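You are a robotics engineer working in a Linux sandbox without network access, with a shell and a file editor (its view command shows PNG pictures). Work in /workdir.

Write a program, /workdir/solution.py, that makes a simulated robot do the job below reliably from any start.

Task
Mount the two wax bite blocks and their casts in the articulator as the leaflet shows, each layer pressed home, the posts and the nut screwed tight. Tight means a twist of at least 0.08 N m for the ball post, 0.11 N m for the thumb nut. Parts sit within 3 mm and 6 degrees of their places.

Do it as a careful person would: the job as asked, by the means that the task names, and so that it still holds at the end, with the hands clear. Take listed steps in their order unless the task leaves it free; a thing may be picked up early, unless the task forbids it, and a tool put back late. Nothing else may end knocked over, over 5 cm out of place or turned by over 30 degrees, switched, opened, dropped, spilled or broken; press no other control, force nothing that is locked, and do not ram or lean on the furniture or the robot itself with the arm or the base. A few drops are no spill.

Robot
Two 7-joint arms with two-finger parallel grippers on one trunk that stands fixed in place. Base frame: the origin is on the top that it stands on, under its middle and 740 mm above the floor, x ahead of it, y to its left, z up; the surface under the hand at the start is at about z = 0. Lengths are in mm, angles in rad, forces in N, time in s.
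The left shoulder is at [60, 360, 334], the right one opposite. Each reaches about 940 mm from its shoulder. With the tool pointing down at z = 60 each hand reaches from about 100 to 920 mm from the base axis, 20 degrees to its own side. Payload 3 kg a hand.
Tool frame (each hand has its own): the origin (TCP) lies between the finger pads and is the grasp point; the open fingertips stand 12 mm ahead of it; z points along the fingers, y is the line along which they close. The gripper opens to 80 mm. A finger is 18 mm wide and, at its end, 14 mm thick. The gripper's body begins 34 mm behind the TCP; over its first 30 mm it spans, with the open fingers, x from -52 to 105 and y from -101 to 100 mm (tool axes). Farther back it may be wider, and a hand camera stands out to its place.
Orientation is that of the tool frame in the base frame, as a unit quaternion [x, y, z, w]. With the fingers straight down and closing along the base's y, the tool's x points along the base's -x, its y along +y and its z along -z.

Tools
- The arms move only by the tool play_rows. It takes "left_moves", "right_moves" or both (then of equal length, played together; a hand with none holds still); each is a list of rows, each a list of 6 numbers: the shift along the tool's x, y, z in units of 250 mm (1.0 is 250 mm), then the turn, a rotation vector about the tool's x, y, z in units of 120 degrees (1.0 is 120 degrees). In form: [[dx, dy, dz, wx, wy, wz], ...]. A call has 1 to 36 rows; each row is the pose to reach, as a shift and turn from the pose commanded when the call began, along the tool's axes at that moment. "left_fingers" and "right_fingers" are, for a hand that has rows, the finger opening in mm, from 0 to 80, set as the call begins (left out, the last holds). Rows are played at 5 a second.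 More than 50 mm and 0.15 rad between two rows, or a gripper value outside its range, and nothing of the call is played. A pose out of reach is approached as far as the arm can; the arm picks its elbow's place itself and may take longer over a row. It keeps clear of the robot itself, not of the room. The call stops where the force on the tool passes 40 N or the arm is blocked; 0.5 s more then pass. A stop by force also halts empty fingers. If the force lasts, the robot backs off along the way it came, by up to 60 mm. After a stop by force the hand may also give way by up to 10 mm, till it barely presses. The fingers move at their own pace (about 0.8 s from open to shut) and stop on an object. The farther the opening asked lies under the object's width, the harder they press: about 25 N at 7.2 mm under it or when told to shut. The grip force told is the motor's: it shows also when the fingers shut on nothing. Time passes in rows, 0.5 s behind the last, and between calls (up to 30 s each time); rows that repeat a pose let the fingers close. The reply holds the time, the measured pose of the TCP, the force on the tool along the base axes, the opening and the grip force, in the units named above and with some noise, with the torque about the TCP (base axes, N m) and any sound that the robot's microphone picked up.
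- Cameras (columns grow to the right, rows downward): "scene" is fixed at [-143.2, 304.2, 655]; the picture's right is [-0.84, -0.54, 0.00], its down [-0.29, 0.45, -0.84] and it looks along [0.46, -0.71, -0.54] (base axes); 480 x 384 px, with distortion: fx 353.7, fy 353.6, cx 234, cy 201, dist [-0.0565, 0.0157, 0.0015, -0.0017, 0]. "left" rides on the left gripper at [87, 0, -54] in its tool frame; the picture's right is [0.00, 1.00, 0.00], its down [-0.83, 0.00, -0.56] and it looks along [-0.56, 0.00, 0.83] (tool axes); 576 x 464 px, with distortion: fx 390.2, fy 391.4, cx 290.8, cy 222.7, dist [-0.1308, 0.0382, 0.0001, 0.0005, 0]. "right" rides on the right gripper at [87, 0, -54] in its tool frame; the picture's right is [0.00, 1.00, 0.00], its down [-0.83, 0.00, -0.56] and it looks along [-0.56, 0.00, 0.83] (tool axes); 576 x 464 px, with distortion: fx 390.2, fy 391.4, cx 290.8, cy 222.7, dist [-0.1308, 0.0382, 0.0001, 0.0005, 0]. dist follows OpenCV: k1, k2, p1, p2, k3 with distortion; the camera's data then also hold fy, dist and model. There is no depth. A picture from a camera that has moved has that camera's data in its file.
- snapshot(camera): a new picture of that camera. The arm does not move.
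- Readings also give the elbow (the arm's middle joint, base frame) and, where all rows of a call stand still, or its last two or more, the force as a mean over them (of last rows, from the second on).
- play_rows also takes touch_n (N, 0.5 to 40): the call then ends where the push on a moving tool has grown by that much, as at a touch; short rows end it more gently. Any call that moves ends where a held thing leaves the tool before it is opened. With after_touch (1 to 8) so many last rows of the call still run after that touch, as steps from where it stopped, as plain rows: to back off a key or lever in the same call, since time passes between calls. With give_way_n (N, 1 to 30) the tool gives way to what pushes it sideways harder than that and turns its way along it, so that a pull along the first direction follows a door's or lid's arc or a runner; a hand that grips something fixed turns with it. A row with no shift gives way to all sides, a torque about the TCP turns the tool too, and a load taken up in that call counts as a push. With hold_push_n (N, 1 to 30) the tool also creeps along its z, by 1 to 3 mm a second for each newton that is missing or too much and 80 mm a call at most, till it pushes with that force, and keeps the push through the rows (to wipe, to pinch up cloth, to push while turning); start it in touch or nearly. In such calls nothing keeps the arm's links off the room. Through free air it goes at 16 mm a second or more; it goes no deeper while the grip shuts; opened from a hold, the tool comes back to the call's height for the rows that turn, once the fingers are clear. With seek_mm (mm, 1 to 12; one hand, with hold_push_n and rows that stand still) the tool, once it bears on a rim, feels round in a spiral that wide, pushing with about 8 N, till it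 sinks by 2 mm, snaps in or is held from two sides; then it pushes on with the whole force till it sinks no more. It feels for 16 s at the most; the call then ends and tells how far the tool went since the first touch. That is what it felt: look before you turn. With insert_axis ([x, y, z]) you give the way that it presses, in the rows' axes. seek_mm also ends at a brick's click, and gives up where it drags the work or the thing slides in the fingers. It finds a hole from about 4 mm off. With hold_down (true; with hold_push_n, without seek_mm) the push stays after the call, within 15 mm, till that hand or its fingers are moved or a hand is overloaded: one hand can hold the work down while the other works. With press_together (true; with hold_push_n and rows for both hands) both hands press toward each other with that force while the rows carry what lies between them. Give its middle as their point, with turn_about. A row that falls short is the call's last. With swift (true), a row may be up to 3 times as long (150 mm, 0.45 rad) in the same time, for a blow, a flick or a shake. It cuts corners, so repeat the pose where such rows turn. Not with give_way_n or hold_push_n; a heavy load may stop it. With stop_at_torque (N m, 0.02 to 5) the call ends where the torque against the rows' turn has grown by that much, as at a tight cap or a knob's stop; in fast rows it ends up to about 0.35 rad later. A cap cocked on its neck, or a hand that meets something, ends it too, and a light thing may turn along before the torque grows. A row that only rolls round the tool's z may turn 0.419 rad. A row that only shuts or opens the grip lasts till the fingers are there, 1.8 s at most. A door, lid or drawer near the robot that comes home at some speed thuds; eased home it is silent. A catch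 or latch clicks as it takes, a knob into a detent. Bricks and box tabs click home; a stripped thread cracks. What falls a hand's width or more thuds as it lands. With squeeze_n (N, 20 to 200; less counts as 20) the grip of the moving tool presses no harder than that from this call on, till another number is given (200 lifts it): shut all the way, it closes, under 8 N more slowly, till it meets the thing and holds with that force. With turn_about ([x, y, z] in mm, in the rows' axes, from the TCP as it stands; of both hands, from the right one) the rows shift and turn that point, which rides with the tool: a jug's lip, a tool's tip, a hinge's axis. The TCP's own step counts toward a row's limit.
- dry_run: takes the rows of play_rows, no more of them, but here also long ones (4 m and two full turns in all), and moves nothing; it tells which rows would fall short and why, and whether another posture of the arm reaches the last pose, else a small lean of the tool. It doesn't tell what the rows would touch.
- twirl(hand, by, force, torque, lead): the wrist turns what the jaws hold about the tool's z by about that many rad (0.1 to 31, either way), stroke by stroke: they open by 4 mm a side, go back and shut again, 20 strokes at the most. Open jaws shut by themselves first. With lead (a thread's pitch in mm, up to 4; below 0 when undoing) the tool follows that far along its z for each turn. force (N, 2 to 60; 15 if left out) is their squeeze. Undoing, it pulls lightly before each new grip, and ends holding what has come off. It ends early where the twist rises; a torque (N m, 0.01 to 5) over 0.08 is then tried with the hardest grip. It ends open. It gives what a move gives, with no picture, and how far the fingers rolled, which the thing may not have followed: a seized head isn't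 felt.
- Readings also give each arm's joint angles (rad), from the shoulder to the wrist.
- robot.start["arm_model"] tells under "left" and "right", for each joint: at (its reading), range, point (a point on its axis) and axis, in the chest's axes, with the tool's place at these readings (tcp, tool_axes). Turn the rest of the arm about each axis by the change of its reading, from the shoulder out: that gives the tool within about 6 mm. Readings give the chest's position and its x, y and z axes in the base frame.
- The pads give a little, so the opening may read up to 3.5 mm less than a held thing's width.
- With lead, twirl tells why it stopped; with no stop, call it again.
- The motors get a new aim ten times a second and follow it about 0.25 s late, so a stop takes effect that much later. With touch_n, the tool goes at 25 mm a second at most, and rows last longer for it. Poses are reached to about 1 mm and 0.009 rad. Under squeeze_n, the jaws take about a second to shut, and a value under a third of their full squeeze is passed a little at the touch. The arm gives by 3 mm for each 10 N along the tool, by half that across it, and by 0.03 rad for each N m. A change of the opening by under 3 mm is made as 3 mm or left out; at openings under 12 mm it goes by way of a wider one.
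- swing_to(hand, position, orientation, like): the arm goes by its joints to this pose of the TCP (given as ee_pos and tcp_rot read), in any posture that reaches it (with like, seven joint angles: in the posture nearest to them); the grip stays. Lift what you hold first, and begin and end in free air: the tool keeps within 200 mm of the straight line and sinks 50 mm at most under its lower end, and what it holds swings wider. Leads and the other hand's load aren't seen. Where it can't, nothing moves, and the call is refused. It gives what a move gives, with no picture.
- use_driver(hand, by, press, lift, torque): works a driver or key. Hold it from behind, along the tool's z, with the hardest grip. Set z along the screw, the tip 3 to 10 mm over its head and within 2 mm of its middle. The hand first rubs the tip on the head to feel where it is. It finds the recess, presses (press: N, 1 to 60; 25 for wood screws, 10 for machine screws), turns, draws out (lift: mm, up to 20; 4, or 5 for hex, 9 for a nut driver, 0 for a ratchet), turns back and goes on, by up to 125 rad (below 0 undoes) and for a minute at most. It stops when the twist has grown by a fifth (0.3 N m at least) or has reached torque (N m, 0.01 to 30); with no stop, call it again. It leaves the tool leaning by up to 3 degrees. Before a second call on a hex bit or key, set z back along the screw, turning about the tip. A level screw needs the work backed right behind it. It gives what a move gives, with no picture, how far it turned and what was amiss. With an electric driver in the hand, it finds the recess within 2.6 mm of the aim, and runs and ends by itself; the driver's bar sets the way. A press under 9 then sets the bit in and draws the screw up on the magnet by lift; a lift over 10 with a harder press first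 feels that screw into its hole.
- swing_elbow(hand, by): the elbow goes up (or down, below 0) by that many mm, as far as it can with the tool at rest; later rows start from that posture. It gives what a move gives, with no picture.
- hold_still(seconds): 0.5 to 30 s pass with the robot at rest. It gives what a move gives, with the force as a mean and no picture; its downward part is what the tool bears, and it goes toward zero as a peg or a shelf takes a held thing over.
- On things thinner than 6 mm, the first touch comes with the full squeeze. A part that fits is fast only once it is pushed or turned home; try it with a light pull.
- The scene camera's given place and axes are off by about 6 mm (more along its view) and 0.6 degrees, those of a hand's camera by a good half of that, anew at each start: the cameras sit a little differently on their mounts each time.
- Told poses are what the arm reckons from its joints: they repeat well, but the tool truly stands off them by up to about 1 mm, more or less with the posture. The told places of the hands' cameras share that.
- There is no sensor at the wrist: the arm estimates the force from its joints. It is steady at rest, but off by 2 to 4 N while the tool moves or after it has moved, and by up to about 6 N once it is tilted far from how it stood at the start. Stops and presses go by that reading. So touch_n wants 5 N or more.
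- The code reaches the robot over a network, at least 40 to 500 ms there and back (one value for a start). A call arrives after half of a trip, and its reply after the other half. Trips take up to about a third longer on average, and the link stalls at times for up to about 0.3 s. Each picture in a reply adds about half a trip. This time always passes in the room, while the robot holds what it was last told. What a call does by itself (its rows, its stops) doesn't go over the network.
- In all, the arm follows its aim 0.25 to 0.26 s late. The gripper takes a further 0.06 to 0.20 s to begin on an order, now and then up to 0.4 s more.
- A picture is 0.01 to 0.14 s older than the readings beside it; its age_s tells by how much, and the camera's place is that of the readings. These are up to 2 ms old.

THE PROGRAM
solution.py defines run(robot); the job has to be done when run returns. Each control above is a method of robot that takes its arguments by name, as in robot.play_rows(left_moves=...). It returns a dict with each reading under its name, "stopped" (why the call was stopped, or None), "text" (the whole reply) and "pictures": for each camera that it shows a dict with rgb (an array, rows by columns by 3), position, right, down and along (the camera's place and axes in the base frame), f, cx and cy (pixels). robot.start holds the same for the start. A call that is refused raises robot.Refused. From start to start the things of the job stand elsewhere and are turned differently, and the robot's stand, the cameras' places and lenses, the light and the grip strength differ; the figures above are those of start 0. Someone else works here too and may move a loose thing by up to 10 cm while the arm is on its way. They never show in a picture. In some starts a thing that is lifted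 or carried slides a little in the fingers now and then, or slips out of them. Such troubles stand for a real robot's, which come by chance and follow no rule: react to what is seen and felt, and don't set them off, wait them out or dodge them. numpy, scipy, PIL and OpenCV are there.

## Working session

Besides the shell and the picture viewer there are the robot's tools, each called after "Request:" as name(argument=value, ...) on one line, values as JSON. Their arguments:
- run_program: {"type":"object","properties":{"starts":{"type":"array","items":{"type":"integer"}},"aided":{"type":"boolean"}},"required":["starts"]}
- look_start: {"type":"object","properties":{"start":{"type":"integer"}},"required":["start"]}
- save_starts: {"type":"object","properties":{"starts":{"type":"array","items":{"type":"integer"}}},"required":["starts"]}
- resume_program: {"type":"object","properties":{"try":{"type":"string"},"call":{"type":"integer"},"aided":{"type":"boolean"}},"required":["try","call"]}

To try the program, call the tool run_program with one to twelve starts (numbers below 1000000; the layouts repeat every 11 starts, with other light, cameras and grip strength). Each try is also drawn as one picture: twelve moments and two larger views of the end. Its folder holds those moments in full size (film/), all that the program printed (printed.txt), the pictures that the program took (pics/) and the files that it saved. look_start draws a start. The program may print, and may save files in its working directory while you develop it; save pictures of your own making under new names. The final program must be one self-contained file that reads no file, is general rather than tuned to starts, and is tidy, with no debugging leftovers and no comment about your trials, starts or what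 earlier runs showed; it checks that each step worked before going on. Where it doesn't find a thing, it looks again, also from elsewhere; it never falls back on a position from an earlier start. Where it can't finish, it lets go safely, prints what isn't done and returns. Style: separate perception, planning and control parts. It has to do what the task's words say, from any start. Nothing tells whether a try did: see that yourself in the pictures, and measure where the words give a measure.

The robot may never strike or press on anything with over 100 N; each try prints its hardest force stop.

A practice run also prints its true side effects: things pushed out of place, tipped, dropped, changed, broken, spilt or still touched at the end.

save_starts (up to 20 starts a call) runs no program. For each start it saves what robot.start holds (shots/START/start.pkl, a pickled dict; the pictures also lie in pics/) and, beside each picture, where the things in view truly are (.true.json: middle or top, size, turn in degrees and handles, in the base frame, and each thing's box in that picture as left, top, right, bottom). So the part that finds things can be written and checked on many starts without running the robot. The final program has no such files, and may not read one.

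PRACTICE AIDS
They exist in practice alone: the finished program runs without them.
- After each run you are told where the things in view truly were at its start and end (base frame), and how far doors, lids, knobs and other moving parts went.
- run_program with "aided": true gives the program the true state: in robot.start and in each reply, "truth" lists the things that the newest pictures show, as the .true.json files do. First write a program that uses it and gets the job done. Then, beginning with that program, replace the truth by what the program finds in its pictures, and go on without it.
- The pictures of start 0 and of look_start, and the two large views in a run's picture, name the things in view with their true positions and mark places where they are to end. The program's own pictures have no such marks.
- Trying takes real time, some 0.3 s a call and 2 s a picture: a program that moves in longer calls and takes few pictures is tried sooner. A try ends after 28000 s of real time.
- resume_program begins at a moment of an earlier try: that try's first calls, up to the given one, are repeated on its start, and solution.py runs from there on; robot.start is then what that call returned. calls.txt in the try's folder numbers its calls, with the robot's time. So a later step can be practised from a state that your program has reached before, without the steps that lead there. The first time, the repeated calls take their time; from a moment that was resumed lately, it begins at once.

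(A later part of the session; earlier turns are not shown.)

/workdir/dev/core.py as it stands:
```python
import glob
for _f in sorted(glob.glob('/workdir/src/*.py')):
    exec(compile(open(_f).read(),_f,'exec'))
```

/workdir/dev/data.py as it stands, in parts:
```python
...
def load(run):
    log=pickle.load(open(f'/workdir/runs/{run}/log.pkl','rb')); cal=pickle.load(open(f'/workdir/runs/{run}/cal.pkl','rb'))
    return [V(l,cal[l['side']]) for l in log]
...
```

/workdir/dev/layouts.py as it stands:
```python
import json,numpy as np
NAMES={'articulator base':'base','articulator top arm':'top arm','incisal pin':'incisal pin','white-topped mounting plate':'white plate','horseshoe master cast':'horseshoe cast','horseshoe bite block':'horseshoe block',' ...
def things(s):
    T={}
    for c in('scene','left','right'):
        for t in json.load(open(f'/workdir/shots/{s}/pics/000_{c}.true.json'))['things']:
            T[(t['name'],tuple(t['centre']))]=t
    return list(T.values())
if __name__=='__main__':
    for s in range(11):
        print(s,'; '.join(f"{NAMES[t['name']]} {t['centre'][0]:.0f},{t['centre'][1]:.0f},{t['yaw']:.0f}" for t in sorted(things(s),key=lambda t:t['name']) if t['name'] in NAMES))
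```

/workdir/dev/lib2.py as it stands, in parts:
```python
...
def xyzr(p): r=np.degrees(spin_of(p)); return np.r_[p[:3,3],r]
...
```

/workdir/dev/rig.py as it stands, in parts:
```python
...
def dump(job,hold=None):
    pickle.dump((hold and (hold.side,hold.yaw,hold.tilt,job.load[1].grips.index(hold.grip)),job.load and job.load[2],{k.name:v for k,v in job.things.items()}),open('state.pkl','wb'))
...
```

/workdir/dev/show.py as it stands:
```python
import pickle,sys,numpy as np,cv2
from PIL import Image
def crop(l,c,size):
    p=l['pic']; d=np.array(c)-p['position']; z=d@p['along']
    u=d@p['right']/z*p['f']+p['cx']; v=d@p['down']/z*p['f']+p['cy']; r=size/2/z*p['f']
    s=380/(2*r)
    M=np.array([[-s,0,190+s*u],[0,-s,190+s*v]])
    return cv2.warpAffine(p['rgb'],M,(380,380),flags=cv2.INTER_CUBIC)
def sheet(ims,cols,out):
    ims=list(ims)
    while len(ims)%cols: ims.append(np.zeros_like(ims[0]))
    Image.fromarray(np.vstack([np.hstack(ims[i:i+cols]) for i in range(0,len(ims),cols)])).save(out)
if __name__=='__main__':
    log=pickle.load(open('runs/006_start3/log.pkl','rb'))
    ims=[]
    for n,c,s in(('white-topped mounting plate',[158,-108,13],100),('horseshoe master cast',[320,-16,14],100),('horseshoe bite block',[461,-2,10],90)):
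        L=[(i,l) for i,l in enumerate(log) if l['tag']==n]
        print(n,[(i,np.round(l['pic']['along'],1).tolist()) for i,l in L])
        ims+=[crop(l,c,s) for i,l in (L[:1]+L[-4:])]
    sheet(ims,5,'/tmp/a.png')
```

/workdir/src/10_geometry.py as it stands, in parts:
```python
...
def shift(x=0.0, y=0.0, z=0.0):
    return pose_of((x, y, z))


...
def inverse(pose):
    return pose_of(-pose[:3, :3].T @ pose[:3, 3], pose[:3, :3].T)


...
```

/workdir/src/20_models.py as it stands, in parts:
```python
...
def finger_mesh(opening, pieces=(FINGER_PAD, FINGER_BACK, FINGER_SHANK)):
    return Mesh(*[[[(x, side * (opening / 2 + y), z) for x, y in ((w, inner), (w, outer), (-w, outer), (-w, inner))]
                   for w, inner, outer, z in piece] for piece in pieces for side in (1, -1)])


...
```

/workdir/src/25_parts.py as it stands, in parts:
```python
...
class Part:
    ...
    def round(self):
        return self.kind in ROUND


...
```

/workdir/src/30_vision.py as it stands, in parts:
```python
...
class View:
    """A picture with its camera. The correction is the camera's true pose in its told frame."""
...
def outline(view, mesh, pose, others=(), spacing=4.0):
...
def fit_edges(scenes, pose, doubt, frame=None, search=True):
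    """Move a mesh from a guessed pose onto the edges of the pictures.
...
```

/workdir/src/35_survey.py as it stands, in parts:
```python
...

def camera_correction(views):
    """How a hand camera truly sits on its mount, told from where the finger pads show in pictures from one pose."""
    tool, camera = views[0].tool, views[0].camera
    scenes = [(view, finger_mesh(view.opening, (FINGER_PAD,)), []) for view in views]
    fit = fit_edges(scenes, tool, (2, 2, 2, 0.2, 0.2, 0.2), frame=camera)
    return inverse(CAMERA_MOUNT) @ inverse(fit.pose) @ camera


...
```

Request:
run_program(starts=[11,12,13,14,15,16,17,18,19,20,21], aided=true)

```text
start 11: the program ran to its end; ended at 34 s after 27 calls; force stops 0; side effects: none; picture: runs/031_start11/film.png
truly, at the start (base frame, mm): articulator base middle [262.0, -453.0, 12.0], turned -86.0 degrees; articulator top arm middle [475.0, -462.0, 9.0], turned 0.0 degrees; incisal pin middle [270.0, -672.0, 69.0], turned -90.0 degrees; white-topped mounting plate middle [184.0, -316.0, 13.0], turned -89.0 degrees; horseshoe master cast middle [315.0, -329.0, 14.0], turned -90.0 degrees; horseshoe bite block middle [400.0, -329.0, 10.0], turned -84.0 degrees; palate bite block middle [239.0, -591.0, 10.0], turned -95.0 degrees; keyed master cast middle [336.0, -592.0, 13.0], turned -76.0 degrees; blue-topped mounting plate middle [434.0, -611.0, 19.0], turned -103.0 degrees; ball post middle [163.0, -673.0, 64.0], turned 90.0 degrees; ball post middle [218.0, -672.0, 64.0], turned 90.0 degrees; incisal table middle [155.0, -234.0, 7.0], turned 80.0 degrees; thumb nut middle [301.0, -236.0, 8.0], turned 99.0 degrees; flasking leaflet middle [642.0, 145.0, 133.0], turned -90.0 degrees; flask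 lid middle [490.0, -30.0, 6.0], turned -90.0 degrees; bite leaflet middle [642.0, -460.0, 133.0], turned -90.0 degrees
truly, at the end (base frame, mm): articulator base middle [262.0, -453.0, 12.0], turned -86.0 degrees; articulator top arm middle [475.0, -462.0, 9.0], turned 0.0 degrees; incisal pin middle [270.0, -672.0, 69.0], turned -90.0 degrees; white-topped mounting plate middle [184.0, -316.0, 13.0], turned -89.0 degrees; horseshoe master cast middle [315.0, -329.0, 14.0], turned -90.0 degrees; horseshoe bite block middle [400.0, -329.0, 10.0], turned -84.0 degrees; palate bite block middle [239.0, -591.0, 10.0], turned -95.0 degrees; keyed master cast middle [336.0, -592.0, 13.0], turned -76.0 degrees; blue-topped mounting plate middle [434.0, -611.0, 19.0], turned -103.0 degrees; ball post middle [163.0, -673.0, 64.0], turned 90.0 degrees; ball post middle [218.0, -672.0, 64.0], turned 90.0 degrees; incisal table middle [155.0, -234.0, 7.0], turned 80.0 degrees; thumb nut middle [301.0, -236.0, 8.0], turned 99.0 degrees; waxed lower denture middle [341.0, -170.0, 11.0], turned -84.0 degrees; knock-out disc middle [435.0, -170.0, 4.0], turned -90.0 degrees; flask ring middle [372.0, -45.0, 23.0], turned -93.0 degrees
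      fit camera_correction s=0.68 n=847 d=[-0.8 -3.8 -4.   0.1 -0.2  0.1] sd=[0.2 0.3 0.1 0.2 0.1 0.1]
      fit camera_correction s=0.32 n=878 d=[ 1.3 -3.5 -7.2  0.   0.1  0.1] sd=[0.3 0.3 0.2 0.2 0.1 0.1]
right -640 [0.1] None
right -400 [0.] None
right -160 [0.] None
left 320 [0.] None
left 80 [0.1] None
left -160 [0.1] None
66.32146716117859

start 12: the program ran to its end; ended at 32 s after 27 calls; force stops 0; side effects: none; picture: runs/031_start12/film.png
truly, at the start (base frame, mm): articulator base middle [254.0, -170.0, 12.0], turned -93.0 degrees; articulator top arm middle [475.0, -162.0, 9.0], turned 0.0 degrees; incisal pin middle [399.0, -375.0, 69.0], turned -78.0 degrees; white-topped mounting plate middle [216.0, -39.0, 13.0], turned -92.0 degrees; horseshoe master cast middle [317.0, -34.0, 14.0], turned -95.0 degrees; horseshoe bite block middle [418.0, -25.0, 10.0], turned -84.0 degrees; palate bite block middle [205.0, -299.0, 10.0], turned -110.0 degrees; keyed master cast middle [321.0, -295.0, 13.0], turned -88.0 degrees; blue-topped mounting plate middle [410.0, -295.0, 19.0], turned -89.0 degrees; ball post middle [295.0, -397.0, 64.0], turned 102.0 degrees; ball post middle [349.0, -386.0, 64.0], turned 102.0 degrees; incisal table middle [150.0, 20.0, 7.0], turned 93.0 degrees; thumb nut middle [430.0, 44.0, 8.0], turned 108.0 degrees; bite leaflet middle [642.0, -160.0, 133.0], turned -90.0 degrees; orange towel middle [251.0, -583.0, 18.0], its own corners [[272.0, -569.0, 3.0], [321.0, -685.0, 12.0], [185.0, -613.0, 6.0], [235.0, -440.0, 3.0]], 34% lying open; post holder middle [349.0, -386.0, 17.0], turned -78.0 degrees
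truly, at the end (base frame, mm): articulator base middle [254.0, -170.0, 12.0], turned -93.0 degrees; articulator top arm middle [475.0, -162.0, 9.0], turned 0.0 degrees; incisal pin middle [399.0, -375.0, 69.0], turned -78.0 degrees; white-topped mounting plate middle [216.0, -39.0, 13.0], turned -92.0 degrees; horseshoe master cast middle [317.0, -34.0, 14.0], turned -95.0 degrees; horseshoe bite block middle [418.0, -25.0, 10.0], turned -84.0 degrees; palate bite block middle [205.0, -299.0, 10.0], turned -110.0 degrees; keyed master cast middle [321.0, -295.0, 13.0], turned -88.0 degrees; blue-topped mounting plate middle [410.0, -295.0, 19.0], turned -89.0 degrees; ball post middle [295.0, -397.0, 64.0], turned 102.0 degrees; ball post middle [349.0, -386.0, 64.0], turned 102.0 degrees; incisal table middle [150.0, 20.0, 7.0], turned 93.0 degrees; thumb nut middle [430.0, 44.0, 8.0], turned 108.0 degrees; bite leaflet middle [642.0, -160.0, 133.0], turned -90.0 degrees; post holder middle [349.0, -386.0, 17.0], turned -78.0 degrees
      fit camera_correction s=0.69 n=777 d=[-3.5 -1.9  4.2 -0.1 -0.1 -0.2] sd=[0.3 0.3 0.1 0.2 0.1 0.1]
      fit camera_correction s=0.28 n=820 d=[-2.5  1.8 -0.7 -0.1 -0.   0. ] sd=[0.3 0.3 0.2 0.2 0.1 0.1]
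right -640 [0.1] None
right -400 [0.] None
right -160 [0.] None
left 320 [0.] None
left 80 [0.1] None
left -160 [0.1] None
49.927043437957764

start 13: the program ran to its end; ended at 33 s after 27 calls; force stops 0; side effects: none; picture: runs/031_start13/film.png
truly, at the start (base frame, mm): articulator base middle [259.0, -172.0, 12.0], turned -89.0 degrees; articulator top arm middle [475.0, -162.0, 9.0], turned 0.0 degrees; incisal pin middle [359.0, -383.0, 69.0], turned -85.0 degrees; white-topped mounting plate middle [151.0, -41.0, 13.0], turned -83.0 degrees; horseshoe master cast middle [329.0, -13.0, 14.0], turned -83.0 degrees; horseshoe bite block middle [450.0, -10.0, 10.0], turned -72.0 degrees; palate bite block middle [179.0, -301.0, 10.0], turned -105.0 degrees; keyed master cast middle [315.0, -300.0, 13.0], turned -74.0 degrees; blue-topped mounting plate middle [469.0, -296.0, 19.0], turned -90.0 degrees; ball post middle [252.0, -393.0, 64.0], turned 95.0 degrees; ball post middle [307.0, -387.0, 64.0], turned 95.0 degrees; incisal table middle [250.0, 11.0, 7.0], turned 70.0 degrees; thumb nut middle [364.0, 63.0, 8.0], turned 88.0 degrees; bite leaflet middle [648.0, -182.0, 133.0], turned -89.0 degrees; orange towel middle [251.0, -583.0, 18.0], its own corners [[272.0, -569.0, 3.0], [321.0, -685.0, 12.0], [185.0, -613.0, 6.0], [235.0, -440.0, 3.0]], 34% lying open; post holder middle [307.0, -387.0, 17.0], turned -85.0 degrees
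truly, at the end (base frame, mm): articulator base middle [259.0, -172.0, 12.0], turned -89.0 degrees; articulator top arm middle [475.0, -162.0, 9.0], turned 0.0 degrees; incisal pin middle [359.0, -383.0, 69.0], turned -85.0 degrees; white-topped mounting plate middle [151.0, -41.0, 13.0], turned -83.0 degrees; horseshoe master cast middle [329.0, -13.0, 14.0], turned -83.0 degrees; horseshoe bite block middle [450.0, -10.0, 10.0], turned -72.0 degrees; palate bite block middle [179.0, -301.0, 10.0], turned -105.0 degrees; keyed master cast middle [315.0, -300.0, 13.0], turned -74.0 degrees; blue-topped mounting plate middle [469.0, -296.0, 19.0], turned -90.0 degrees; ball post middle [252.0, -393.0, 64.0], turned 95.0 degrees; ball post middle [307.0, -387.0, 64.0], turned 95.0 degrees; incisal table middle [250.0, 11.0, 7.0], turned 70.0 degrees; thumb nut middle [364.0, 63.0, 8.0], turned 88.0 degrees; bite leaflet middle [648.0, -182.0, 133.0], turned -89.0 degrees; post holder middle [307.0, -387.0, 17.0], turned -85.0 degrees; waxed lower denture middle [340.0, 130.0, 11.0], turned -84.0 degrees
      fit camera_correction s=0.65 n=826 d=[-2.4  2.2 -1.3 -0.1  0.1  0.4] sd=[0.2 0.3 0.1 0.2 0.1 0.1]
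      fit camera_correction s=0.35 n=853 d=[-3.8 -3.6 -4.4  0.   0.   0. ] sd=[0.3 0.3 0.2 0.2 0.1 0.1]
right -640 [0.1] None
right -400 [0.] None
right -160 [0.] None
left 320 [0.] None
left 80 [0.1] None
left -160 [0.1] None
64.36522078514099

start 14: the program ran to its end; ended at 37 s after 27 calls; force stops 0; side effects: none; picture: runs/031_start14/film.png
truly, at the start (base frame, mm): articulator base middle [302.0, -163.0, 12.0], turned -96.0 degrees; articulator top arm middle [475.0, -162.0, 9.0], turned 0.0 degrees; incisal pin middle [346.0, -383.0, 69.0], turned -81.0 degrees; white-topped mounting plate middle [158.0, -108.0, 13.0], turned -81.0 degrees; horseshoe master cast middle [320.0, -16.0, 14.0], turned -98.0 degrees; horseshoe bite block middle [461.0, -2.0, 10.0], turned -78.0 degrees; palate bite block middle [212.0, -298.0, 10.0], turned -100.0 degrees; keyed master cast middle [343.0, -299.0, 13.0], turned -88.0 degrees; blue-topped mounting plate middle [477.0, -305.0, 19.0], turned -71.0 degrees; ball post middle [241.0, -399.0, 64.0], turned 99.0 degrees; ball post middle [295.0, -390.0, 64.0], turned 99.0 degrees; incisal table middle [138.0, 9.0, 7.0], turned 115.0 degrees; thumb nut middle [430.0, 64.0, 8.0], turned 90.0 degrees; bite leaflet middle [642.0, -160.0, 133.0], turned -90.0 degrees; post holder middle [295.0, -390.0, 17.0], turned -81.0 degrees; knock-out disc middle [435.0, 130.0, 4.0], turned -90.0 degrees
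truly, at the end (base frame, mm): articulator base middle [302.0, -163.0, 12.0], turned -96.0 degrees; articulator top arm middle [475.0, -162.0, 9.0], turned 0.0 degrees; incisal pin middle [346.0, -383.0, 69.0], turned -81.0 degrees; white-topped mounting plate middle [158.0, -108.0, 13.0], turned -81.0 degrees; horseshoe master cast middle [320.0, -16.0, 14.0], turned -98.0 degrees; horseshoe bite block middle [461.0, -2.0, 10.0], turned -78.0 degrees; palate bite block middle [212.0, -298.0, 10.0], turned -100.0 degrees; keyed master cast middle [343.0, -299.0, 13.0], turned -88.0 degrees; blue-topped mounting plate middle [477.0, -305.0, 19.0], turned -71.0 degrees; ball post middle [241.0, -399.0, 64.0], turned 99.0 degrees; ball post middle [295.0, -390.0, 64.0], turned 99.0 degrees; incisal table middle [138.0, 9.0, 7.0], turned 115.0 degrees; thumb nut middle [430.0, 64.0, 8.0], turned 90.0 degrees; bite leaflet middle [642.0, -160.0, 133.0], turned -90.0 degrees; post holder middle [295.0, -390.0, 17.0], turned -81.0 degrees; waxed lower denture middle [340.0, 130.0, 11.0], turned -84.0 degrees
      fit camera_correction s=0.60 n=795 d=[-4.7  2.2  2.1 -0.1 -0.1 -0.2] sd=[0.3 0.3 0.1 0.2 0.1 0.1]
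      fit camera_correction s=0.68 n=805 d=[ 0.   3.3  1.  -0.1  0.2 -0.2] sd=[0.2 0.3 0.1 0.2 0.1 0.1]
right -640 [0.1] None
right -400 [0.] None
right -160 [0.] None
left 320 [0.] None
left 80 [0.1] None
left -160 [0.1] None
66.41891646385193

start 15: the program ran to its end; ended at 35 s after 27 calls; force stops 0; side effects: none; picture: runs/031_start15/film.png
truly, at the start (base frame, mm): articulator base middle [277.0, -470.0, 12.0], turned -87.0 degrees; articulator top arm middle [458.0, -461.0, 9.0], turned 0.0 degrees; incisal pin middle [285.0, -694.0, 69.0], turned -97.0 degrees; white-topped mounting plate middle [204.0, -323.0, 13.0], turned -98.0 degrees; horseshoe master cast middle [324.0, -325.0, 14.0], turned -96.0 degrees; horseshoe bite block middle [434.0, -307.0, 10.0], turned -80.0 degrees; palate bite block middle [193.0, -594.0, 10.0], turned -81.0 degrees; keyed master cast middle [312.0, -594.0, 13.0], turned -80.0 degrees; blue-topped mounting plate middle [396.0, -637.0, 19.0], turned -93.0 degrees; ball post middle [179.0, -682.0, 64.0], turned 83.0 degrees; ball post middle [233.0, -688.0, 64.0], turned 83.0 degrees; incisal table middle [258.0, -246.0, 7.0], turned 82.0 degrees; thumb nut middle [311.0, -250.0, 8.0], turned 95.0 degrees; flask lid middle [490.0, -30.0, 6.0], turned -90.0 degrees; flasking leaflet middle [642.0, 145.0, 133.0], turned -90.0 degrees; clamp spring middle [491.0, 90.0, 21.0], turned -90.0 degrees
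truly, at the end (base frame, mm): articulator base middle [277.0, -470.0, 12.0], turned -87.0 degrees; articulator top arm middle [458.0, -461.0, 9.0], turned 0.0 degrees; incisal pin middle [285.0, -694.0, 69.0], turned -97.0 degrees; white-topped mounting plate middle [204.0, -323.0, 13.0], turned -98.0 degrees; horseshoe master cast middle [324.0, -325.0, 14.0], turned -96.0 degrees; horseshoe bite block middle [434.0, -307.0, 10.0], turned -80.0 degrees; palate bite block middle [193.0, -594.0, 10.0], turned -81.0 degrees; keyed master cast middle [312.0, -594.0, 13.0], turned -80.0 degrees; blue-topped mounting plate middle [396.0, -637.0, 19.0], turned -93.0 degrees; ball post middle [179.0, -682.0, 64.0], turned 83.0 degrees; ball post middle [233.0, -688.0, 64.0], turned 83.0 degrees; incisal table middle [258.0, -246.0, 7.0], turned 82.0 degrees; thumb nut middle [311.0, -250.0, 8.0], turned 95.0 degrees; waxed lower denture middle [341.0, -170.0, 11.0], turned -84.0 degrees; knock-out disc middle [435.0, -170.0, 4.0], turned -90.0 degrees; flask ring middle [372.0, -45.0, 23.0], turned -93.0 degrees
      fit camera_correction s=0.68 n=826 d=[ 2.1  1.1 -1.3 -0.1 -0.  -0.4] sd=[0.2 0.3 0.1 0.2 0.1 0.1]
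      fit camera_correction s=0.66 n=811 d=[-1.1  2.   0.3  0.  -0.1  0.3] sd=[0.3 0.3 0.1 0.2 0.1 0.1]
right -640 [0.1] None
right -400 [0.] None
right -160 [0.] None
left 320 [0.] None
left 80 [0.1] None
left -160 [0.1] None
53.483017921447754

start 16: the program ran to its end; ended at 29 s after 27 calls; force stops 0; side effects: none; picture: runs/031_start16/film.png
truly, at the start (base frame, mm): articulator base middle [303.0, -149.0, 12.0], turned -89.0 degrees; articulator top arm middle [475.0, -162.0, 9.0], turned 0.0 degrees; incisal pin middle [372.0, -380.0, 69.0], turned -92.0 degrees; white-topped mounting plate middle [158.0, -69.0, 13.0], turned -94.0 degrees; horseshoe master cast middle [329.0, -21.0, 14.0], turned -93.0 degrees; horseshoe bite block middle [475.0, -29.0, 10.0], turned -77.0 degrees; palate bite block middle [164.0, -193.0, 10.0], turned -66.0 degrees; keyed master cast middle [314.0, -291.0, 13.0], turned -85.0 degrees; blue-topped mounting plate middle [464.0, -320.0, 19.0], turned -90.0 degrees; ball post middle [265.0, -376.0, 64.0], turned 88.0 degrees; ball post middle [320.0, -378.0, 64.0], turned 88.0 degrees; incisal table middle [373.0, 49.0, 7.0], turned 89.0 degrees; thumb nut middle [322.0, 63.0, 8.0], turned 86.0 degrees; bite leaflet middle [642.0, -160.0, 133.0], turned -90.0 degrees; orange towel middle [251.0, -583.0, 18.0], its own corners [[272.0, -569.0, 3.0], [321.0, -685.0, 12.0], [185.0, -613.0, 6.0], [235.0, -440.0, 3.0]], 34% lying open; post holder middle [320.0, -378.0, 17.0], turned -92.0 degrees
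truly, at the end (base frame, mm): articulator base middle [303.0, -149.0, 12.0], turned -89.0 degrees; articulator top arm middle [475.0, -162.0, 9.0], turned 0.0 degrees; incisal pin middle [372.0, -380.0, 69.0], turned -92.0 degrees; white-topped mounting plate middle [158.0, -69.0, 13.0], turned -94.0 degrees; horseshoe master cast middle [329.0, -21.0, 14.0], turned -93.0 degrees; horseshoe bite block middle [475.0, -29.0, 10.0], turned -77.0 degrees; palate bite block middle [164.0, -193.0, 10.0], turned -66.0 degrees; keyed master cast middle [314.0, -291.0, 13.0], turned -85.0 degrees; blue-topped mounting plate middle [464.0, -320.0, 19.0], turned -90.0 degrees; ball post middle [265.0, -376.0, 64.0], turned 88.0 degrees; ball post middle [320.0, -378.0, 64.0], turned 88.0 degrees; incisal table middle [373.0, 49.0, 7.0], turned 89.0 degrees; thumb nut middle [322.0, 63.0, 8.0], turned 86.0 degrees; bite leaflet middle [642.0, -160.0, 133.0], turned -90.0 degrees; post holder middle [320.0, -378.0, 17.0], turned -92.0 degrees
      fit camera_correction s=0.66 n=835 d=[-1.2 -2.7 -2.6 -0.1 -0.2 -0. ] sd=[0.2 0.3 0.1 0.2 0.1 0.1]
      fit camera_correction s=0.69 n=805 d=[-2.4  1.6  1.1  0.  -0.2  0.2] sd=[0.3 0.3 0.1 0.2 0.1 0.1]
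right -640 [0.1] None
right -400 [0.] None
right -160 [0.] None
left 320 [0.] None
left 80 [0.1] None
left -160 [0.1] None
56.74261736869812

start 17: the program ran to its end; ended at 39 s after 27 calls; force stops 0; side effects: none; picture: runs/031_start17/film.png
truly, at the start (base frame, mm): articulator base middle [287.0, -165.0, 12.0], turned -91.0 degrees; articulator top arm middle [475.0, -162.0, 9.0], turned 0.0 degrees; incisal pin middle [479.0, -397.0, 69.0], turned -95.0 degrees; white-topped mounting plate middle [144.0, -146.0, 13.0], turned -76.0 degrees; horseshoe master cast middle [328.0, -17.0, 14.0], turned -96.0 degrees; horseshoe bite block middle [450.0, 1.0, 10.0], turned -74.0 degrees; palate bite block middle [222.0, -287.0, 10.0], turned -81.0 degrees; keyed master cast middle [334.0, -287.0, 13.0], turned -82.0 degrees; blue-topped mounting plate middle [414.0, -306.0, 19.0], turned -91.0 degrees; ball post middle [373.0, -387.0, 64.0], turned 85.0 degrees; ball post middle [427.0, -392.0, 64.0], turned 85.0 degrees; incisal table middle [217.0, 56.0, 7.0], turned 104.0 degrees; thumb nut middle [227.0, -4.0, 8.0], turned 102.0 degrees; bite leaflet middle [642.0, -160.0, 133.0], turned -90.0 degrees; orange towel middle [251.0, -583.0, 18.0], its own corners [[272.0, -569.0, 3.0], [321.0, -685.0, 12.0], [185.0, -613.0, 6.0], [235.0, -440.0, 3.0]], 34% lying open; post holder middle [427.0, -392.0, 17.0], turned -95.0 degrees
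truly, at the end (base frame, mm): articulator base middle [287.0, -165.0, 12.0], turned -91.0 degrees; articulator top arm middle [475.0, -162.0, 9.0], turned 0.0 degrees; incisal pin middle [479.0, -397.0, 69.0], turned -95.0 degrees; white-topped mounting plate middle [144.0, -146.0, 13.0], turned -76.0 degrees; horseshoe master cast middle [328.0, -17.0, 14.0], turned -96.0 degrees; horseshoe bite block middle [450.0, 1.0, 10.0], turned -74.0 degrees; palate bite block middle [222.0, -287.0, 10.0], turned -81.0 degrees; keyed master cast middle [334.0, -287.0, 13.0], turned -82.0 degrees; blue-topped mounting plate middle [414.0, -306.0, 19.0], turned -91.0 degrees; ball post middle [373.0, -387.0, 64.0], turned 85.0 degrees; ball post middle [427.0, -392.0, 64.0], turned 85.0 degrees; incisal table middle [217.0, 56.0, 7.0], turned 104.0 degrees; thumb nut middle [227.0, -4.0, 8.0], turned 102.0 degrees; bite leaflet middle [642.0, -160.0, 133.0], turned -90.0 degrees; post holder middle [427.0, -392.0, 17.0], turned -95.0 degrees; waxed lower denture middle [340.0, 129.0, 11.0], turned -84.0 degrees
      fit camera_correction s=0.66 n=844 d=[ 0.1 -0.  -3.4  0.2 -0.1  0. ] sd=[0.2 0.3 0.1 0.2 0.1 0.1]
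      fit camera_correction s=0.64 n=813 d=[-0.7  2.7 -0.3 -0.1  0.1 -0. ] sd=[0.2 0.3 0.1 0.2 0.1 0.1]
right -640 [0.1] None
right -400 [0.] None
right -160 [0.] None
left 320 [0.] None
left 80 [0.1] None
left -160 [0.1] None
66.6125476360321

start 18: the program ran to its end; ended at 38 s after 27 calls; force stops 0; side effects: none; picture: runs/031_start18/film.png
truly, at the start (base frame, mm): articulator base middle [272.0, -153.0, 12.0], turned -88.0 degrees; articulator top arm middle [475.0, -162.0, 9.0], turned 0.0 degrees; incisal pin middle [344.0, -370.0, 69.0], turned -87.0 degrees; white-topped mounting plate middle [178.0, -25.0, 13.0], turned -72.0 degrees; horseshoe master cast middle [329.0, -7.0, 14.0], turned -96.0 degrees; horseshoe bite block middle [417.0, -26.0, 10.0], turned -107.0 degrees; palate bite block middle [127.0, -206.0, 10.0], turned -66.0 degrees; keyed master cast middle [334.0, -283.0, 13.0], turned -86.0 degrees; blue-topped mounting plate middle [424.0, -332.0, 19.0], turned -103.0 degrees; ball post middle [237.0, -375.0, 64.0], turned 93.0 degrees; ball post middle [292.0, -372.0, 64.0], turned 93.0 degrees; incisal table middle [175.0, 51.0, 7.0], turned 79.0 degrees; thumb nut middle [418.0, 82.0, 8.0], turned 111.0 degrees; bite leaflet middle [647.0, -173.0, 133.0], turned -90.0 degrees; orange towel middle [251.0, -583.0, 18.0], its own corners [[272.0, -569.0, 3.0], [321.0, -685.0, 12.0], [185.0, -613.0, 6.0], [235.0, -440.0, 3.0]], 34% lying open; post holder middle [292.0, -372.0, 17.0], turned -87.0 degrees
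truly, at the end (base frame, mm): articulator base middle [272.0, -153.0, 12.0], turned -88.0 degrees; articulator top arm middle [475.0, -162.0, 9.0], turned 0.0 degrees; incisal pin middle [344.0, -370.0, 69.0], turned -87.0 degrees; white-topped mounting plate middle [178.0, -25.0, 13.0], turned -72.0 degrees; horseshoe master cast middle [329.0, -7.0, 14.0], turned -96.0 degrees; horseshoe bite block middle [417.0, -26.0, 10.0], turned -107.0 degrees; palate bite block middle [127.0, -206.0, 10.0], turned -66.0 degrees; keyed master cast middle [334.0, -283.0, 13.0], turned -86.0 degrees; blue-topped mounting plate middle [424.0, -332.0, 19.0], turned -103.0 degrees; ball post middle [237.0, -375.0, 64.0], turned 93.0 degrees; ball post middle [292.0, -372.0, 64.0], turned 93.0 degrees; incisal table middle [175.0, 51.0, 7.0], turned 79.0 degrees; thumb nut middle [418.0, 82.0, 8.0], turned 111.0 degrees; bite leaflet middle [647.0, -173.0, 133.0], turned -90.0 degrees; post holder middle [292.0, -372.0, 17.0], turned -87.0 degrees; waxed lower denture middle [340.0, 130.0, 11.0], turned -84.0 degrees
      fit camera_correction s=0.69 n=797 d=[-2.3  1.3  2.1 -0.1 -0.1  0.2] sd=[0.3 0.3 0.1 0.2 0.1 0.1]
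      fit camera_correction s=0.70 n=867 d=[ 3.5 -0.6 -5.4 -0.1 -0.1 -0.1] sd=[0.2 0.2 0.1 0.2 0.1 0.1]
right -640 [0.1] None
right -400 [0.] None
right -160 [0.] None
left 320 [0.] None
left 80 [0.1] None
left -160 [0.1] None
66.43710350990295

start 19: the program ran to its end; ended at 32 s after 27 calls; force stops 0; side effects: none; picture: runs/031_start19/film.png
truly, at the start (base frame, mm): articulator base middle [277.0, -462.0, 12.0], turned -96.0 degrees; articulator top arm middle [465.0, -457.0, 9.0], turned 2.0 degrees; incisal pin middle [405.0, -675.0, 69.0], turned -78.0 degrees; white-topped mounting plate middle [200.0, -319.0, 13.0], turned -84.0 degrees; horseshoe master cast middle [330.0, -335.0, 14.0], turned -89.0 degrees; horseshoe bite block middle [462.0, -306.0, 10.0], turned -108.0 degrees; palate bite block middle [184.0, -604.0, 10.0], turned -113.0 degrees; keyed master cast middle [324.0, -592.0, 13.0], turned -90.0 degrees; blue-topped mounting plate middle [420.0, -595.0, 19.0], turned -94.0 degrees; ball post middle [301.0, -697.0, 64.0], turned 102.0 degrees; ball post middle [354.0, -685.0, 64.0], turned 102.0 degrees; incisal table middle [167.0, -223.0, 7.0], turned 79.0 degrees; thumb nut middle [315.0, -249.0, 8.0], turned 79.0 degrees; flasking leaflet middle [642.0, 145.0, 133.0], turned -90.0 degrees; flask lid middle [490.0, -30.0, 6.0], turned -90.0 degrees; clamp spring middle [491.0, 90.0, 21.0], turned -90.0 degrees
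truly, at the end (base frame, mm): articulator base middle [277.0, -462.0, 12.0], turned -96.0 degrees; articulator top arm middle [465.0, -457.0, 9.0], turned 2.0 degrees; incisal pin middle [405.0, -675.0, 69.0], turned -78.0 degrees; white-topped mounting plate middle [200.0, -319.0, 13.0], turned -84.0 degrees; horseshoe master cast middle [330.0, -335.0, 14.0], turned -89.0 degrees; horseshoe bite block middle [462.0, -306.0, 10.0], turned -108.0 degrees; palate bite block middle [184.0, -604.0, 10.0], turned -113.0 degrees; keyed master cast middle [324.0, -592.0, 13.0], turned -90.0 degrees; blue-topped mounting plate middle [420.0, -595.0, 19.0], turned -94.0 degrees; ball post middle [301.0, -697.0, 64.0], turned 102.0 degrees; ball post middle [354.0, -685.0, 64.0], turned 102.0 degrees; incisal table middle [167.0, -223.0, 7.0], turned 79.0 degrees; thumb nut middle [315.0, -249.0, 8.0], turned 79.0 degrees; waxed lower denture middle [341.0, -170.0, 11.0], turned -84.0 degrees; knock-out disc middle [435.0, -170.0, 4.0], turned -90.0 degrees; flask ring middle [372.0, -45.0, 23.0], turned -93.0 degrees
      fit camera_correction s=0.67 n=823 d=[ 0.9 -1.7 -1.4 -0.1  0.2  0.1] sd=[0.2 0.3 0.1 0.2 0.1 0.1]
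      fit camera_correction s=0.65 n=789 d=[ 1.4  1.8  3.   0.1 -0.1  0.4] sd=[0.3 0.3 0.1 0.2 0.1 0.1]
right -640 [0.1] None
right -400 [0.] None
right -160 [0.] None
left 320 [0.] None
left 80 [0.1] None
left -160 [0.1] None
51.768967390060425

start 20: the program ran to its end; ended at 31 s after 27 calls; force stops 0; side effects: none; picture: runs/031_start20/film.png
truly, at the start (base frame, mm): articulator base middle [288.0, -158.0, 12.0], turned -96.0 degrees; articulator top arm middle [461.0, -161.0, 9.0], turned -1.0 degrees; incisal pin middle [394.0, -392.0, 69.0], turned -94.0 degrees; white-topped mounting plate middle [165.0, -31.0, 13.0], turned -88.0 degrees; horseshoe master cast middle [326.0, -19.0, 14.0], turned -93.0 degrees; horseshoe bite block middle [441.0, 6.0, 10.0], turned -59.0 degrees; palate bite block middle [143.0, -226.0, 10.0], turned -85.0 degrees; keyed master cast middle [333.0, -304.0, 13.0], turned -98.0 degrees; blue-topped mounting plate middle [455.0, -296.0, 19.0], turned -99.0 degrees; ball post middle [288.0, -384.0, 64.0], turned 86.0 degrees; ball post middle [343.0, -388.0, 64.0], turned 86.0 degrees; incisal table middle [242.0, 55.0, 7.0], turned 76.0 degrees; thumb nut middle [306.0, 60.0, 8.0], turned 82.0 degrees; bite leaflet middle [646.0, -118.0, 133.0], turned -90.0 degrees; orange towel middle [251.0, -583.0, 18.0], its own corners [[272.0, -569.0, 3.0], [321.0, -685.0, 12.0], [185.0, -613.0, 6.0], [235.0, -440.0, 3.0]], 34% lying open; post holder middle [343.0, -388.0, 17.0], turned -94.0 degrees
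truly, at the end (base frame, mm): articulator base middle [288.0, -158.0, 12.0], turned -96.0 degrees; articulator top arm middle [461.0, -161.0, 9.0], turned -1.0 degrees; incisal pin middle [394.0, -392.0, 69.0], turned -94.0 degrees; white-topped mounting plate middle [165.0, -31.0, 13.0], turned -88.0 degrees; horseshoe master cast middle [326.0, -19.0, 14.0], turned -93.0 degrees; horseshoe bite block middle [441.0, 6.0, 10.0], turned -59.0 degrees; palate bite block middle [143.0, -226.0, 10.0], turned -85.0 degrees; keyed master cast middle [333.0, -304.0, 13.0], turned -98.0 degrees; blue-topped mounting plate middle [455.0, -296.0, 19.0], turned -99.0 degrees; ball post middle [288.0, -384.0, 64.0], turned 86.0 degrees; ball post middle [343.0, -388.0, 64.0], turned 86.0 degrees; incisal table middle [242.0, 55.0, 7.0], turned 76.0 degrees; thumb nut middle [306.0, 60.0, 8.0], turned 82.0 degrees; bite leaflet middle [646.0, -118.0, 133.0], turned -90.0 degrees; post holder middle [343.0, -388.0, 17.0], turned -94.0 degrees; waxed lower denture middle [340.0, 130.0, 11.0], turned -84.0 degrees
      fit camera_correction s=0.68 n=797 d=[ 0.4  5.2  1.7 -0.1 -0.   0. ] sd=[0.2 0.3 0.1 0.2 0.1 0.1]
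      fit camera_correction s=0.69 n=792 d=[-1.9 -1.5  2.1 -0.   0.   0.1] sd=[0.3 0.3 0.1 0.2 0.1 0.1]
right -640 [0.1] None
right -400 [0.] None
right -160 [0.] None
left 320 [0.] None
left 80 [0.1] None
left -160 [0.1] None
56.80870962142944

start 21: the program ran to its end; ended at 32 s after 27 calls; force stops 0; side effects: none; picture: runs/031_start21/film.png
truly, at the start (base frame, mm): articulator base middle [285.0, -170.0, 12.0], turned -95.0 degrees; articulator top arm middle [475.0, -162.0, 9.0], turned 0.0 degrees; incisal pin middle [322.0, -382.0, 69.0], turned -93.0 degrees; white-topped mounting plate middle [161.0, -34.0, 13.0], turned -113.0 degrees; horseshoe master cast middle [328.0, -23.0, 14.0], turned -102.0 degrees; horseshoe bite block middle [452.0, -3.0, 10.0], turned -55.0 degrees; palate bite block middle [121.0, -184.0, 10.0], turned -102.0 degrees; keyed master cast middle [314.0, -301.0, 13.0], turned -87.0 degrees; blue-topped mounting plate middle [451.0, -325.0, 19.0], turned -113.0 degrees; ball post middle [216.0, -376.0, 64.0], turned 87.0 degrees; ball post middle [271.0, -379.0, 64.0], turned 87.0 degrees; incisal table middle [249.0, -38.0, 7.0], turned 57.0 degrees; thumb nut middle [327.0, 58.0, 8.0], turned 81.0 degrees; bite leaflet middle [648.0, -152.0, 133.0], turned -90.0 degrees; orange towel middle [251.0, -583.0, 18.0], its own corners [[272.0, -569.0, 3.0], [321.0, -685.0, 12.0], [185.0, -613.0, 6.0], [235.0, -440.0, 3.0]], 34% lying open; post holder middle [271.0, -379.0, 17.0], turned -93.0 degrees
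truly, at the end (base frame, mm): articulator base middle [285.0, -170.0, 12.0], turned -95.0 degrees; articulator top arm middle [475.0, -162.0, 9.0], turned 0.0 degrees; incisal pin middle [322.0, -382.0, 69.0], turned -93.0 degrees; white-topped mounting plate middle [161.0, -34.0, 13.0], turned -113.0 degrees; horseshoe master cast middle [328.0, -23.0, 14.0], turned -102.0 degrees; horseshoe bite block middle [452.0, -3.0, 10.0], turned -55.0 degrees; palate bite block middle [121.0, -184.0, 10.0], turned -102.0 degrees; keyed master cast middle [314.0, -301.0, 13.0], turned -87.0 degrees; blue-topped mounting plate middle [451.0, -325.0, 19.0], turned -113.0 degrees; ball post middle [216.0, -376.0, 64.0], turned 87.0 degrees; ball post middle [271.0, -379.0, 64.0], turned 87.0 degrees; incisal table middle [249.0, -38.0, 7.0], turned 57.0 degrees; thumb nut middle [327.0, 58.0, 8.0], turned 81.0 degrees; bite leaflet middle [648.0, -152.0, 133.0], turned -90.0 degrees; post holder middle [271.0, -379.0, 17.0], turned -93.0 degrees
      fit camera_correction s=0.67 n=803 d=[-2.9 -0.5  0.7  0.1 -0.   0.2] sd=[0.2 0.3 0.1 0.2 0.1 0.1]
      fit camera_correction s=0.68 n=859 d=[-3.4  0.9 -4.8 -0.1 -0.3  0. ] sd=[0.2 0.3 0.1 0.2 0.1 0.1]
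right -640 [0.1] None
right -400 [0.] None
right -160 [0.] None
left 320 [0.] None
left 80 [0.1] None
left -160 [0.1] None
59.54499959945679
```

```bash
cd /workdir; ls runs | tail -12; ls -la --time-style=full-iso runs/*_start1[1-9]/log.pkl runs/*_start2[01]/log.pkl
```

```text
030_start3
031_start11
031_start12
031_start13
031_start14
031_start15
031_start16
031_start17
031_start18
031_start19
031_start20
031_start21
-rw-r--r-- 1 agent agent 9656250 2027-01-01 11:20:24.818624175 +0000 runs/031_start11/log.pkl
-rw-r--r-- 1 agent agent 9656196 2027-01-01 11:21:28.988180770 +0000 runs/031_start12/log.pkl
-rw-r--r-- 1 agent agent 9656045 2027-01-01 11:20:59.403550573 +0000 runs/031_start13/log.pkl
-rw-r--r-- 1 agent agent 9656347 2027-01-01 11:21:03.912136284 +0000 runs/031_start14/log.pkl
-rw-r--r-- 1 agent agent 9656250 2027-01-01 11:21:32.094443242 +0000 runs/031_start15/log.pkl
-rw-r--r-- 1 agent agent 9656196 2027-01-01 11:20:11.838440309 +0000 runs/031_start16/log.pkl
-rw-r--r-- 1 agent agent 9656196 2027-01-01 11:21:07.136950322 +0000 runs/031_start17/log.pkl
-rw-r--r-- 1 agent agent 9656196 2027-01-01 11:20:24.635940805 +0000 runs/031_start18/log.pkl
-rw-r--r-- 1 agent agent 9656250 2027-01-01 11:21:33.089086625 +0000 runs/031_start19/log.pkl
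-rw-r--r-- 1 agent agent 9656203 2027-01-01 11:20:13.278440362 +0000 runs/031_start20/log.pkl
-rw-r--r-- 1 agent agent 9656052 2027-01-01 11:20:59.270442043 +0000 runs/031_start21/log.pkl
```

```bash
cd /workdir && cat > /tmp/c.py <<'EOF'
import sys; sys.path.insert(0,'/workdir/dev')
from shapes import *
ims=[]
for s in (11,12,13,14):
    L=pickle.load(open(f'runs/031_start{s}/log.pkl','rb')); cal=pickle.load(open(f'runs/031_start{s}/cal.pkl','rb'))
    print(s,[l['w'] for l in L[:6]])
    for i in (3,5):
        l=L[i]; v=View(l['pic'],cal['right'],l['w']); im=(255*(v.rgb/255)**0.7).astype(np.uint8)
        for q in outline(v,finger_mesh(v.opening,(FINGER_PAD,)),v.tool,[],2).pixels: im[int(round(q[1])),int(round(q[0]))]=(255,255,0)
        ims.append(im[280:])
sheet(ims,2,'/tmp/a.png')
EOF
python3 /tmp/c.py
```

```text
11 [20.1, 50.1, 80.0, 19.5, 49.5, 79.5]
12 [20.2, 50.2, 80.0, 20.2, 50.2, 80.0]
13 [20.0, 49.9, 80.1, 20.3, 50.4, 80.1]
14 [20.2, 50.3, 79.9, 20.4, 50.4, 79.9]
```

View /tmp/a.png

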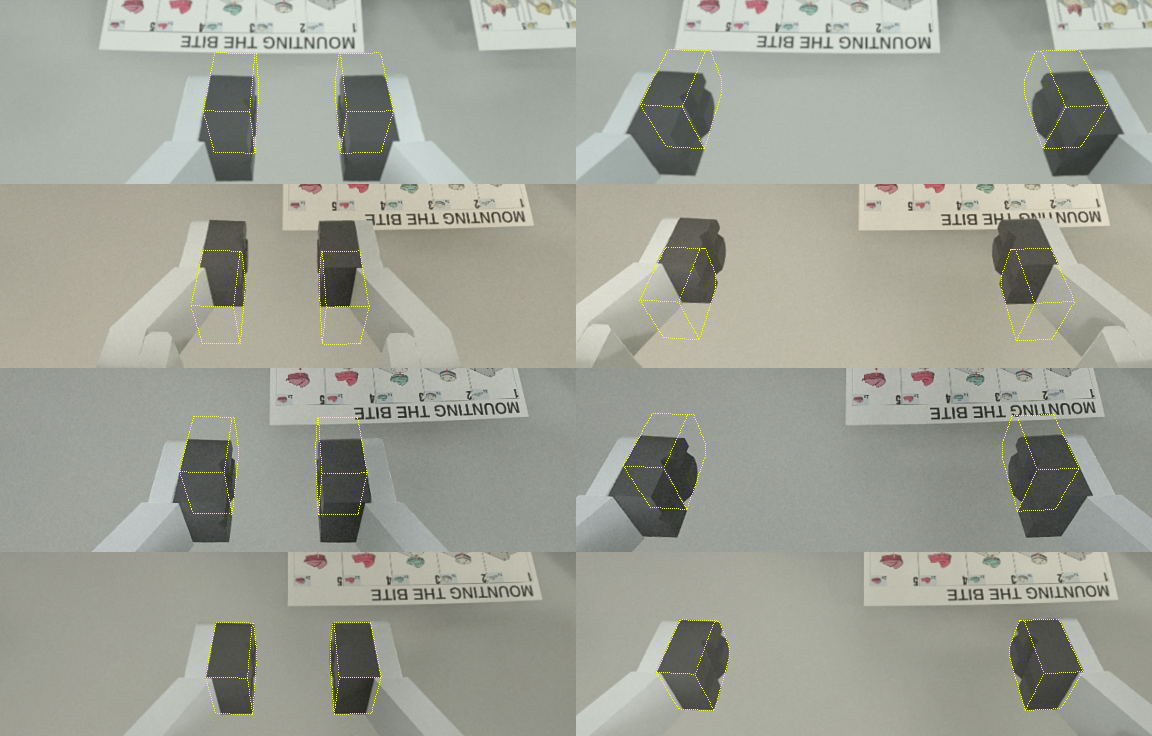

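```bash
cd /workdir && python3 - <<'EOF'
p='src/35_survey.py'; s=open(p).read()
s=s.replace('''    fit = fit_edges(scenes, tool, (2, 2, 2, 0.2, 0.2, 0.2), frame=camera)
''','''    guesses = [camera @ shift(x, y) @ inverse(camera) @ tool for x in (-3, 3) for y in (-6, 0, 6)]
    fit = best_fit(fit_edges(scenes, guess, (2.5, 2.5, 3, 0.05, 0.05, 0.05), frame=camera) for guess in guesses)
    fit = fit_edges(scenes, fit.pose, (3, 3, 3, 0.25, 0.25, 0.3), frame=camera, search=False)
''')
s=s.replace('''def camera_correction(''','''def best_fit(fits):
    return max(fits, key=lambda fit: fit.support)


def camera_correction(''')
open(p,'w').write(s)
EOF
cat > dev/survey_data.py <<'EOF'
import sys; sys.path.insert(0,'/workdir/dev')
from shapes import *
from lib2 import tpose,xyzr,NAMES
import glob,time
def load(s):
    d=glob.glob(f'/workdir/runs/03[1-2]_start{s}')[0]; L=pickle.load(open(d+'/log.pkl','rb'))
    if not os.path.exists(d+'/cal2.pkl'):
        pickle.dump({k:camera_correction([View(l['pic'],np.eye(4),l['w']) for l in L[i:i+3]]) for k,i in(('left',0),('right',3))},open(d+'/cal2.pkl','wb'))
    cal=pickle.load(open(d+'/cal2.pkl','rb')); V=[View(l['pic'],cal[l['side']],l['w']) for l in L]
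    T={}
    for l in L:
        for t in l['truth']: T[(t['name'],round(t['centre'][0]/20) if t['name']=='ball post' else 0)]=t
    return V,list(T.values()),cal
if __name__=='__main__':
    for s in range(11,22):
        t=time.time(); V,T,cal=load(s); o=[]
        for i in(0,3):
            f=fit_edges([(v,finger_mesh(v.opening,(FINGER_PAD,)),[]) for v in V[i:i+3]],V[i].tool,[.01]*6,search=False); o+=[round(f.support,2),xyzr(cal['left' if i==0 else 'right'])]
        print(s,*o,round(time.time()-t,1))
    V,T,c=load(11); W,_,_=load(13)
    sheet([v.rgb.astype(np.uint8) for v in (V[6],V[7],V[8],V[10],W[7],W[8])],2,'/tmp/a.png')
    for t in T: print(t['name'],t['centre'],t.get('size'))
EOF
python3 dev/survey_data.py
```

```text
11 0.67 [ 0.7  3.8  4.  -0.2  0.2 -0.1] 0.32 [-1.3  3.5  7.2 -0.  -0.1 -0.1] 0.9
12 0.7 [ 3.5  2.  -4.3  0.1  0.1  0.3] 0.69 [ 2.4  3.8 -7.8  0.   0.1 -0. ] 0.8
13 0.65 [ 2.4 -2.3  1.3  0.  -0.1 -0.4] 0.71 [3.9 0.1 9.9 0.1 0.1 0.3] 0.8
14 0.6 [ 4.9 -2.1 -2.1  0.1  0.   0.3] 0.68 [ 0.1 -3.3 -1.   0.1 -0.3  0.2] 0.8
15 0.67 [-2.  -1.1  1.3  0.2  0.   0.5] 0.66 [ 1.  -2.1 -0.3 -0.1  0.1 -0.3] 0.8
16 0.66 [1.1 2.8 2.6 0.1 0.2 0. ] 0.69 [ 2.3 -1.6 -1.1 -0.   0.2 -0.2] 0.8
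17 0.66 [-0.1 -0.1  3.4 -0.3  0.1 -0.1] 0.64 [ 0.8 -2.8  0.3  0.  -0.2  0. ] 0.7
18 0.69 [ 2.3 -1.3 -2.1  0.1  0.1 -0.2] 0.7 [-3.5  0.6  5.4  0.1  0.1  0.1] 0.8
19 0.67 [-0.9  1.8  1.4  0.1 -0.2 -0.1] 0.65 [-1.6 -1.8 -3.  -0.1  0.2 -0.4] 0.7
20 0.67 [-0.4 -5.2 -1.7  0.   0.  -0. ] 0.69 [ 2.   1.6 -2.2  0.  -0.1 -0.1] 0.8
21 0.67 [ 2.9  0.5 -0.6 -0.1  0.  -0.2] 0.68 [ 3.4 -1.   4.8  0.   0.3 -0. ] 0.7
articulator base [262.0, -453.0, 12.0] [132.0, 170.0, 23.0]
articulator top arm [475.0, -462.0, 9.0] [124.0, 157.0, 17.0]
incisal pin [270.0, -672.0, 69.0] [14.0, 14.0, 127.0]
white-topped mounting plate [184.0, -316.0, 13.0] [70.0, 58.0, 25.0]
horseshoe master cast [315.0, -329.0, 14.0] [72.0, 70.0, 28.0]
horseshoe bite block [400.0, -329.0, 10.0] [65.0, 51.0, 21.0]
palate bite block [239.0, -591.0, 10.0] [65.0, 51.0, 21.0]
keyed master cast [336.0, -592.0, 13.0] [66.0, 59.0, 26.0]
blue-topped mounting plate [434.0, -611.0, 19.0] [70.0, 58.0, 37.0]
ball post [163.0, -673.0, 64.0] [18.0, 18.0, 116.0]
ball post [218.0, -672.0, 64.0] [18.0, 18.0, 116.0]
incisal table [155.0, -234.0, 7.0] [32.0, 32.0, 13.0]
thumb nut [301.0, -236.0, 8.0] [26.0, 26.0, 15.0]
post holder [218.0, -672.0, 17.0] [44.0, 156.0, 34.0]
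bite leaflet [642.0, -460.0, 133.0] [420.0, 193.0, 265.0]
orange towel [251.0, -883.0, 18.0] None
waxed lower denture [341.0, -170.0, 11.0] [65.0, 54.0, 21.0]
knock-out disc [435.0, -170.0, 4.0] [32.0, 32.0, 8.0]
flask ring [372.0, -45.0, 23.0] [125.0, 96.0, 45.0]
wing nut [439.0, 90.0, 19.0] [38.0, 16.0, 21.0]
flask lid [490.0, 320.0, 6.0] [125.0, 96.0, 12.0]
thick washer [439.0, 145.0, 18.0] [23.0, 23.0, 4.0]
clamp spring [491.0, 90.0, 21.0] [17.0, 17.0, 25.0]
```

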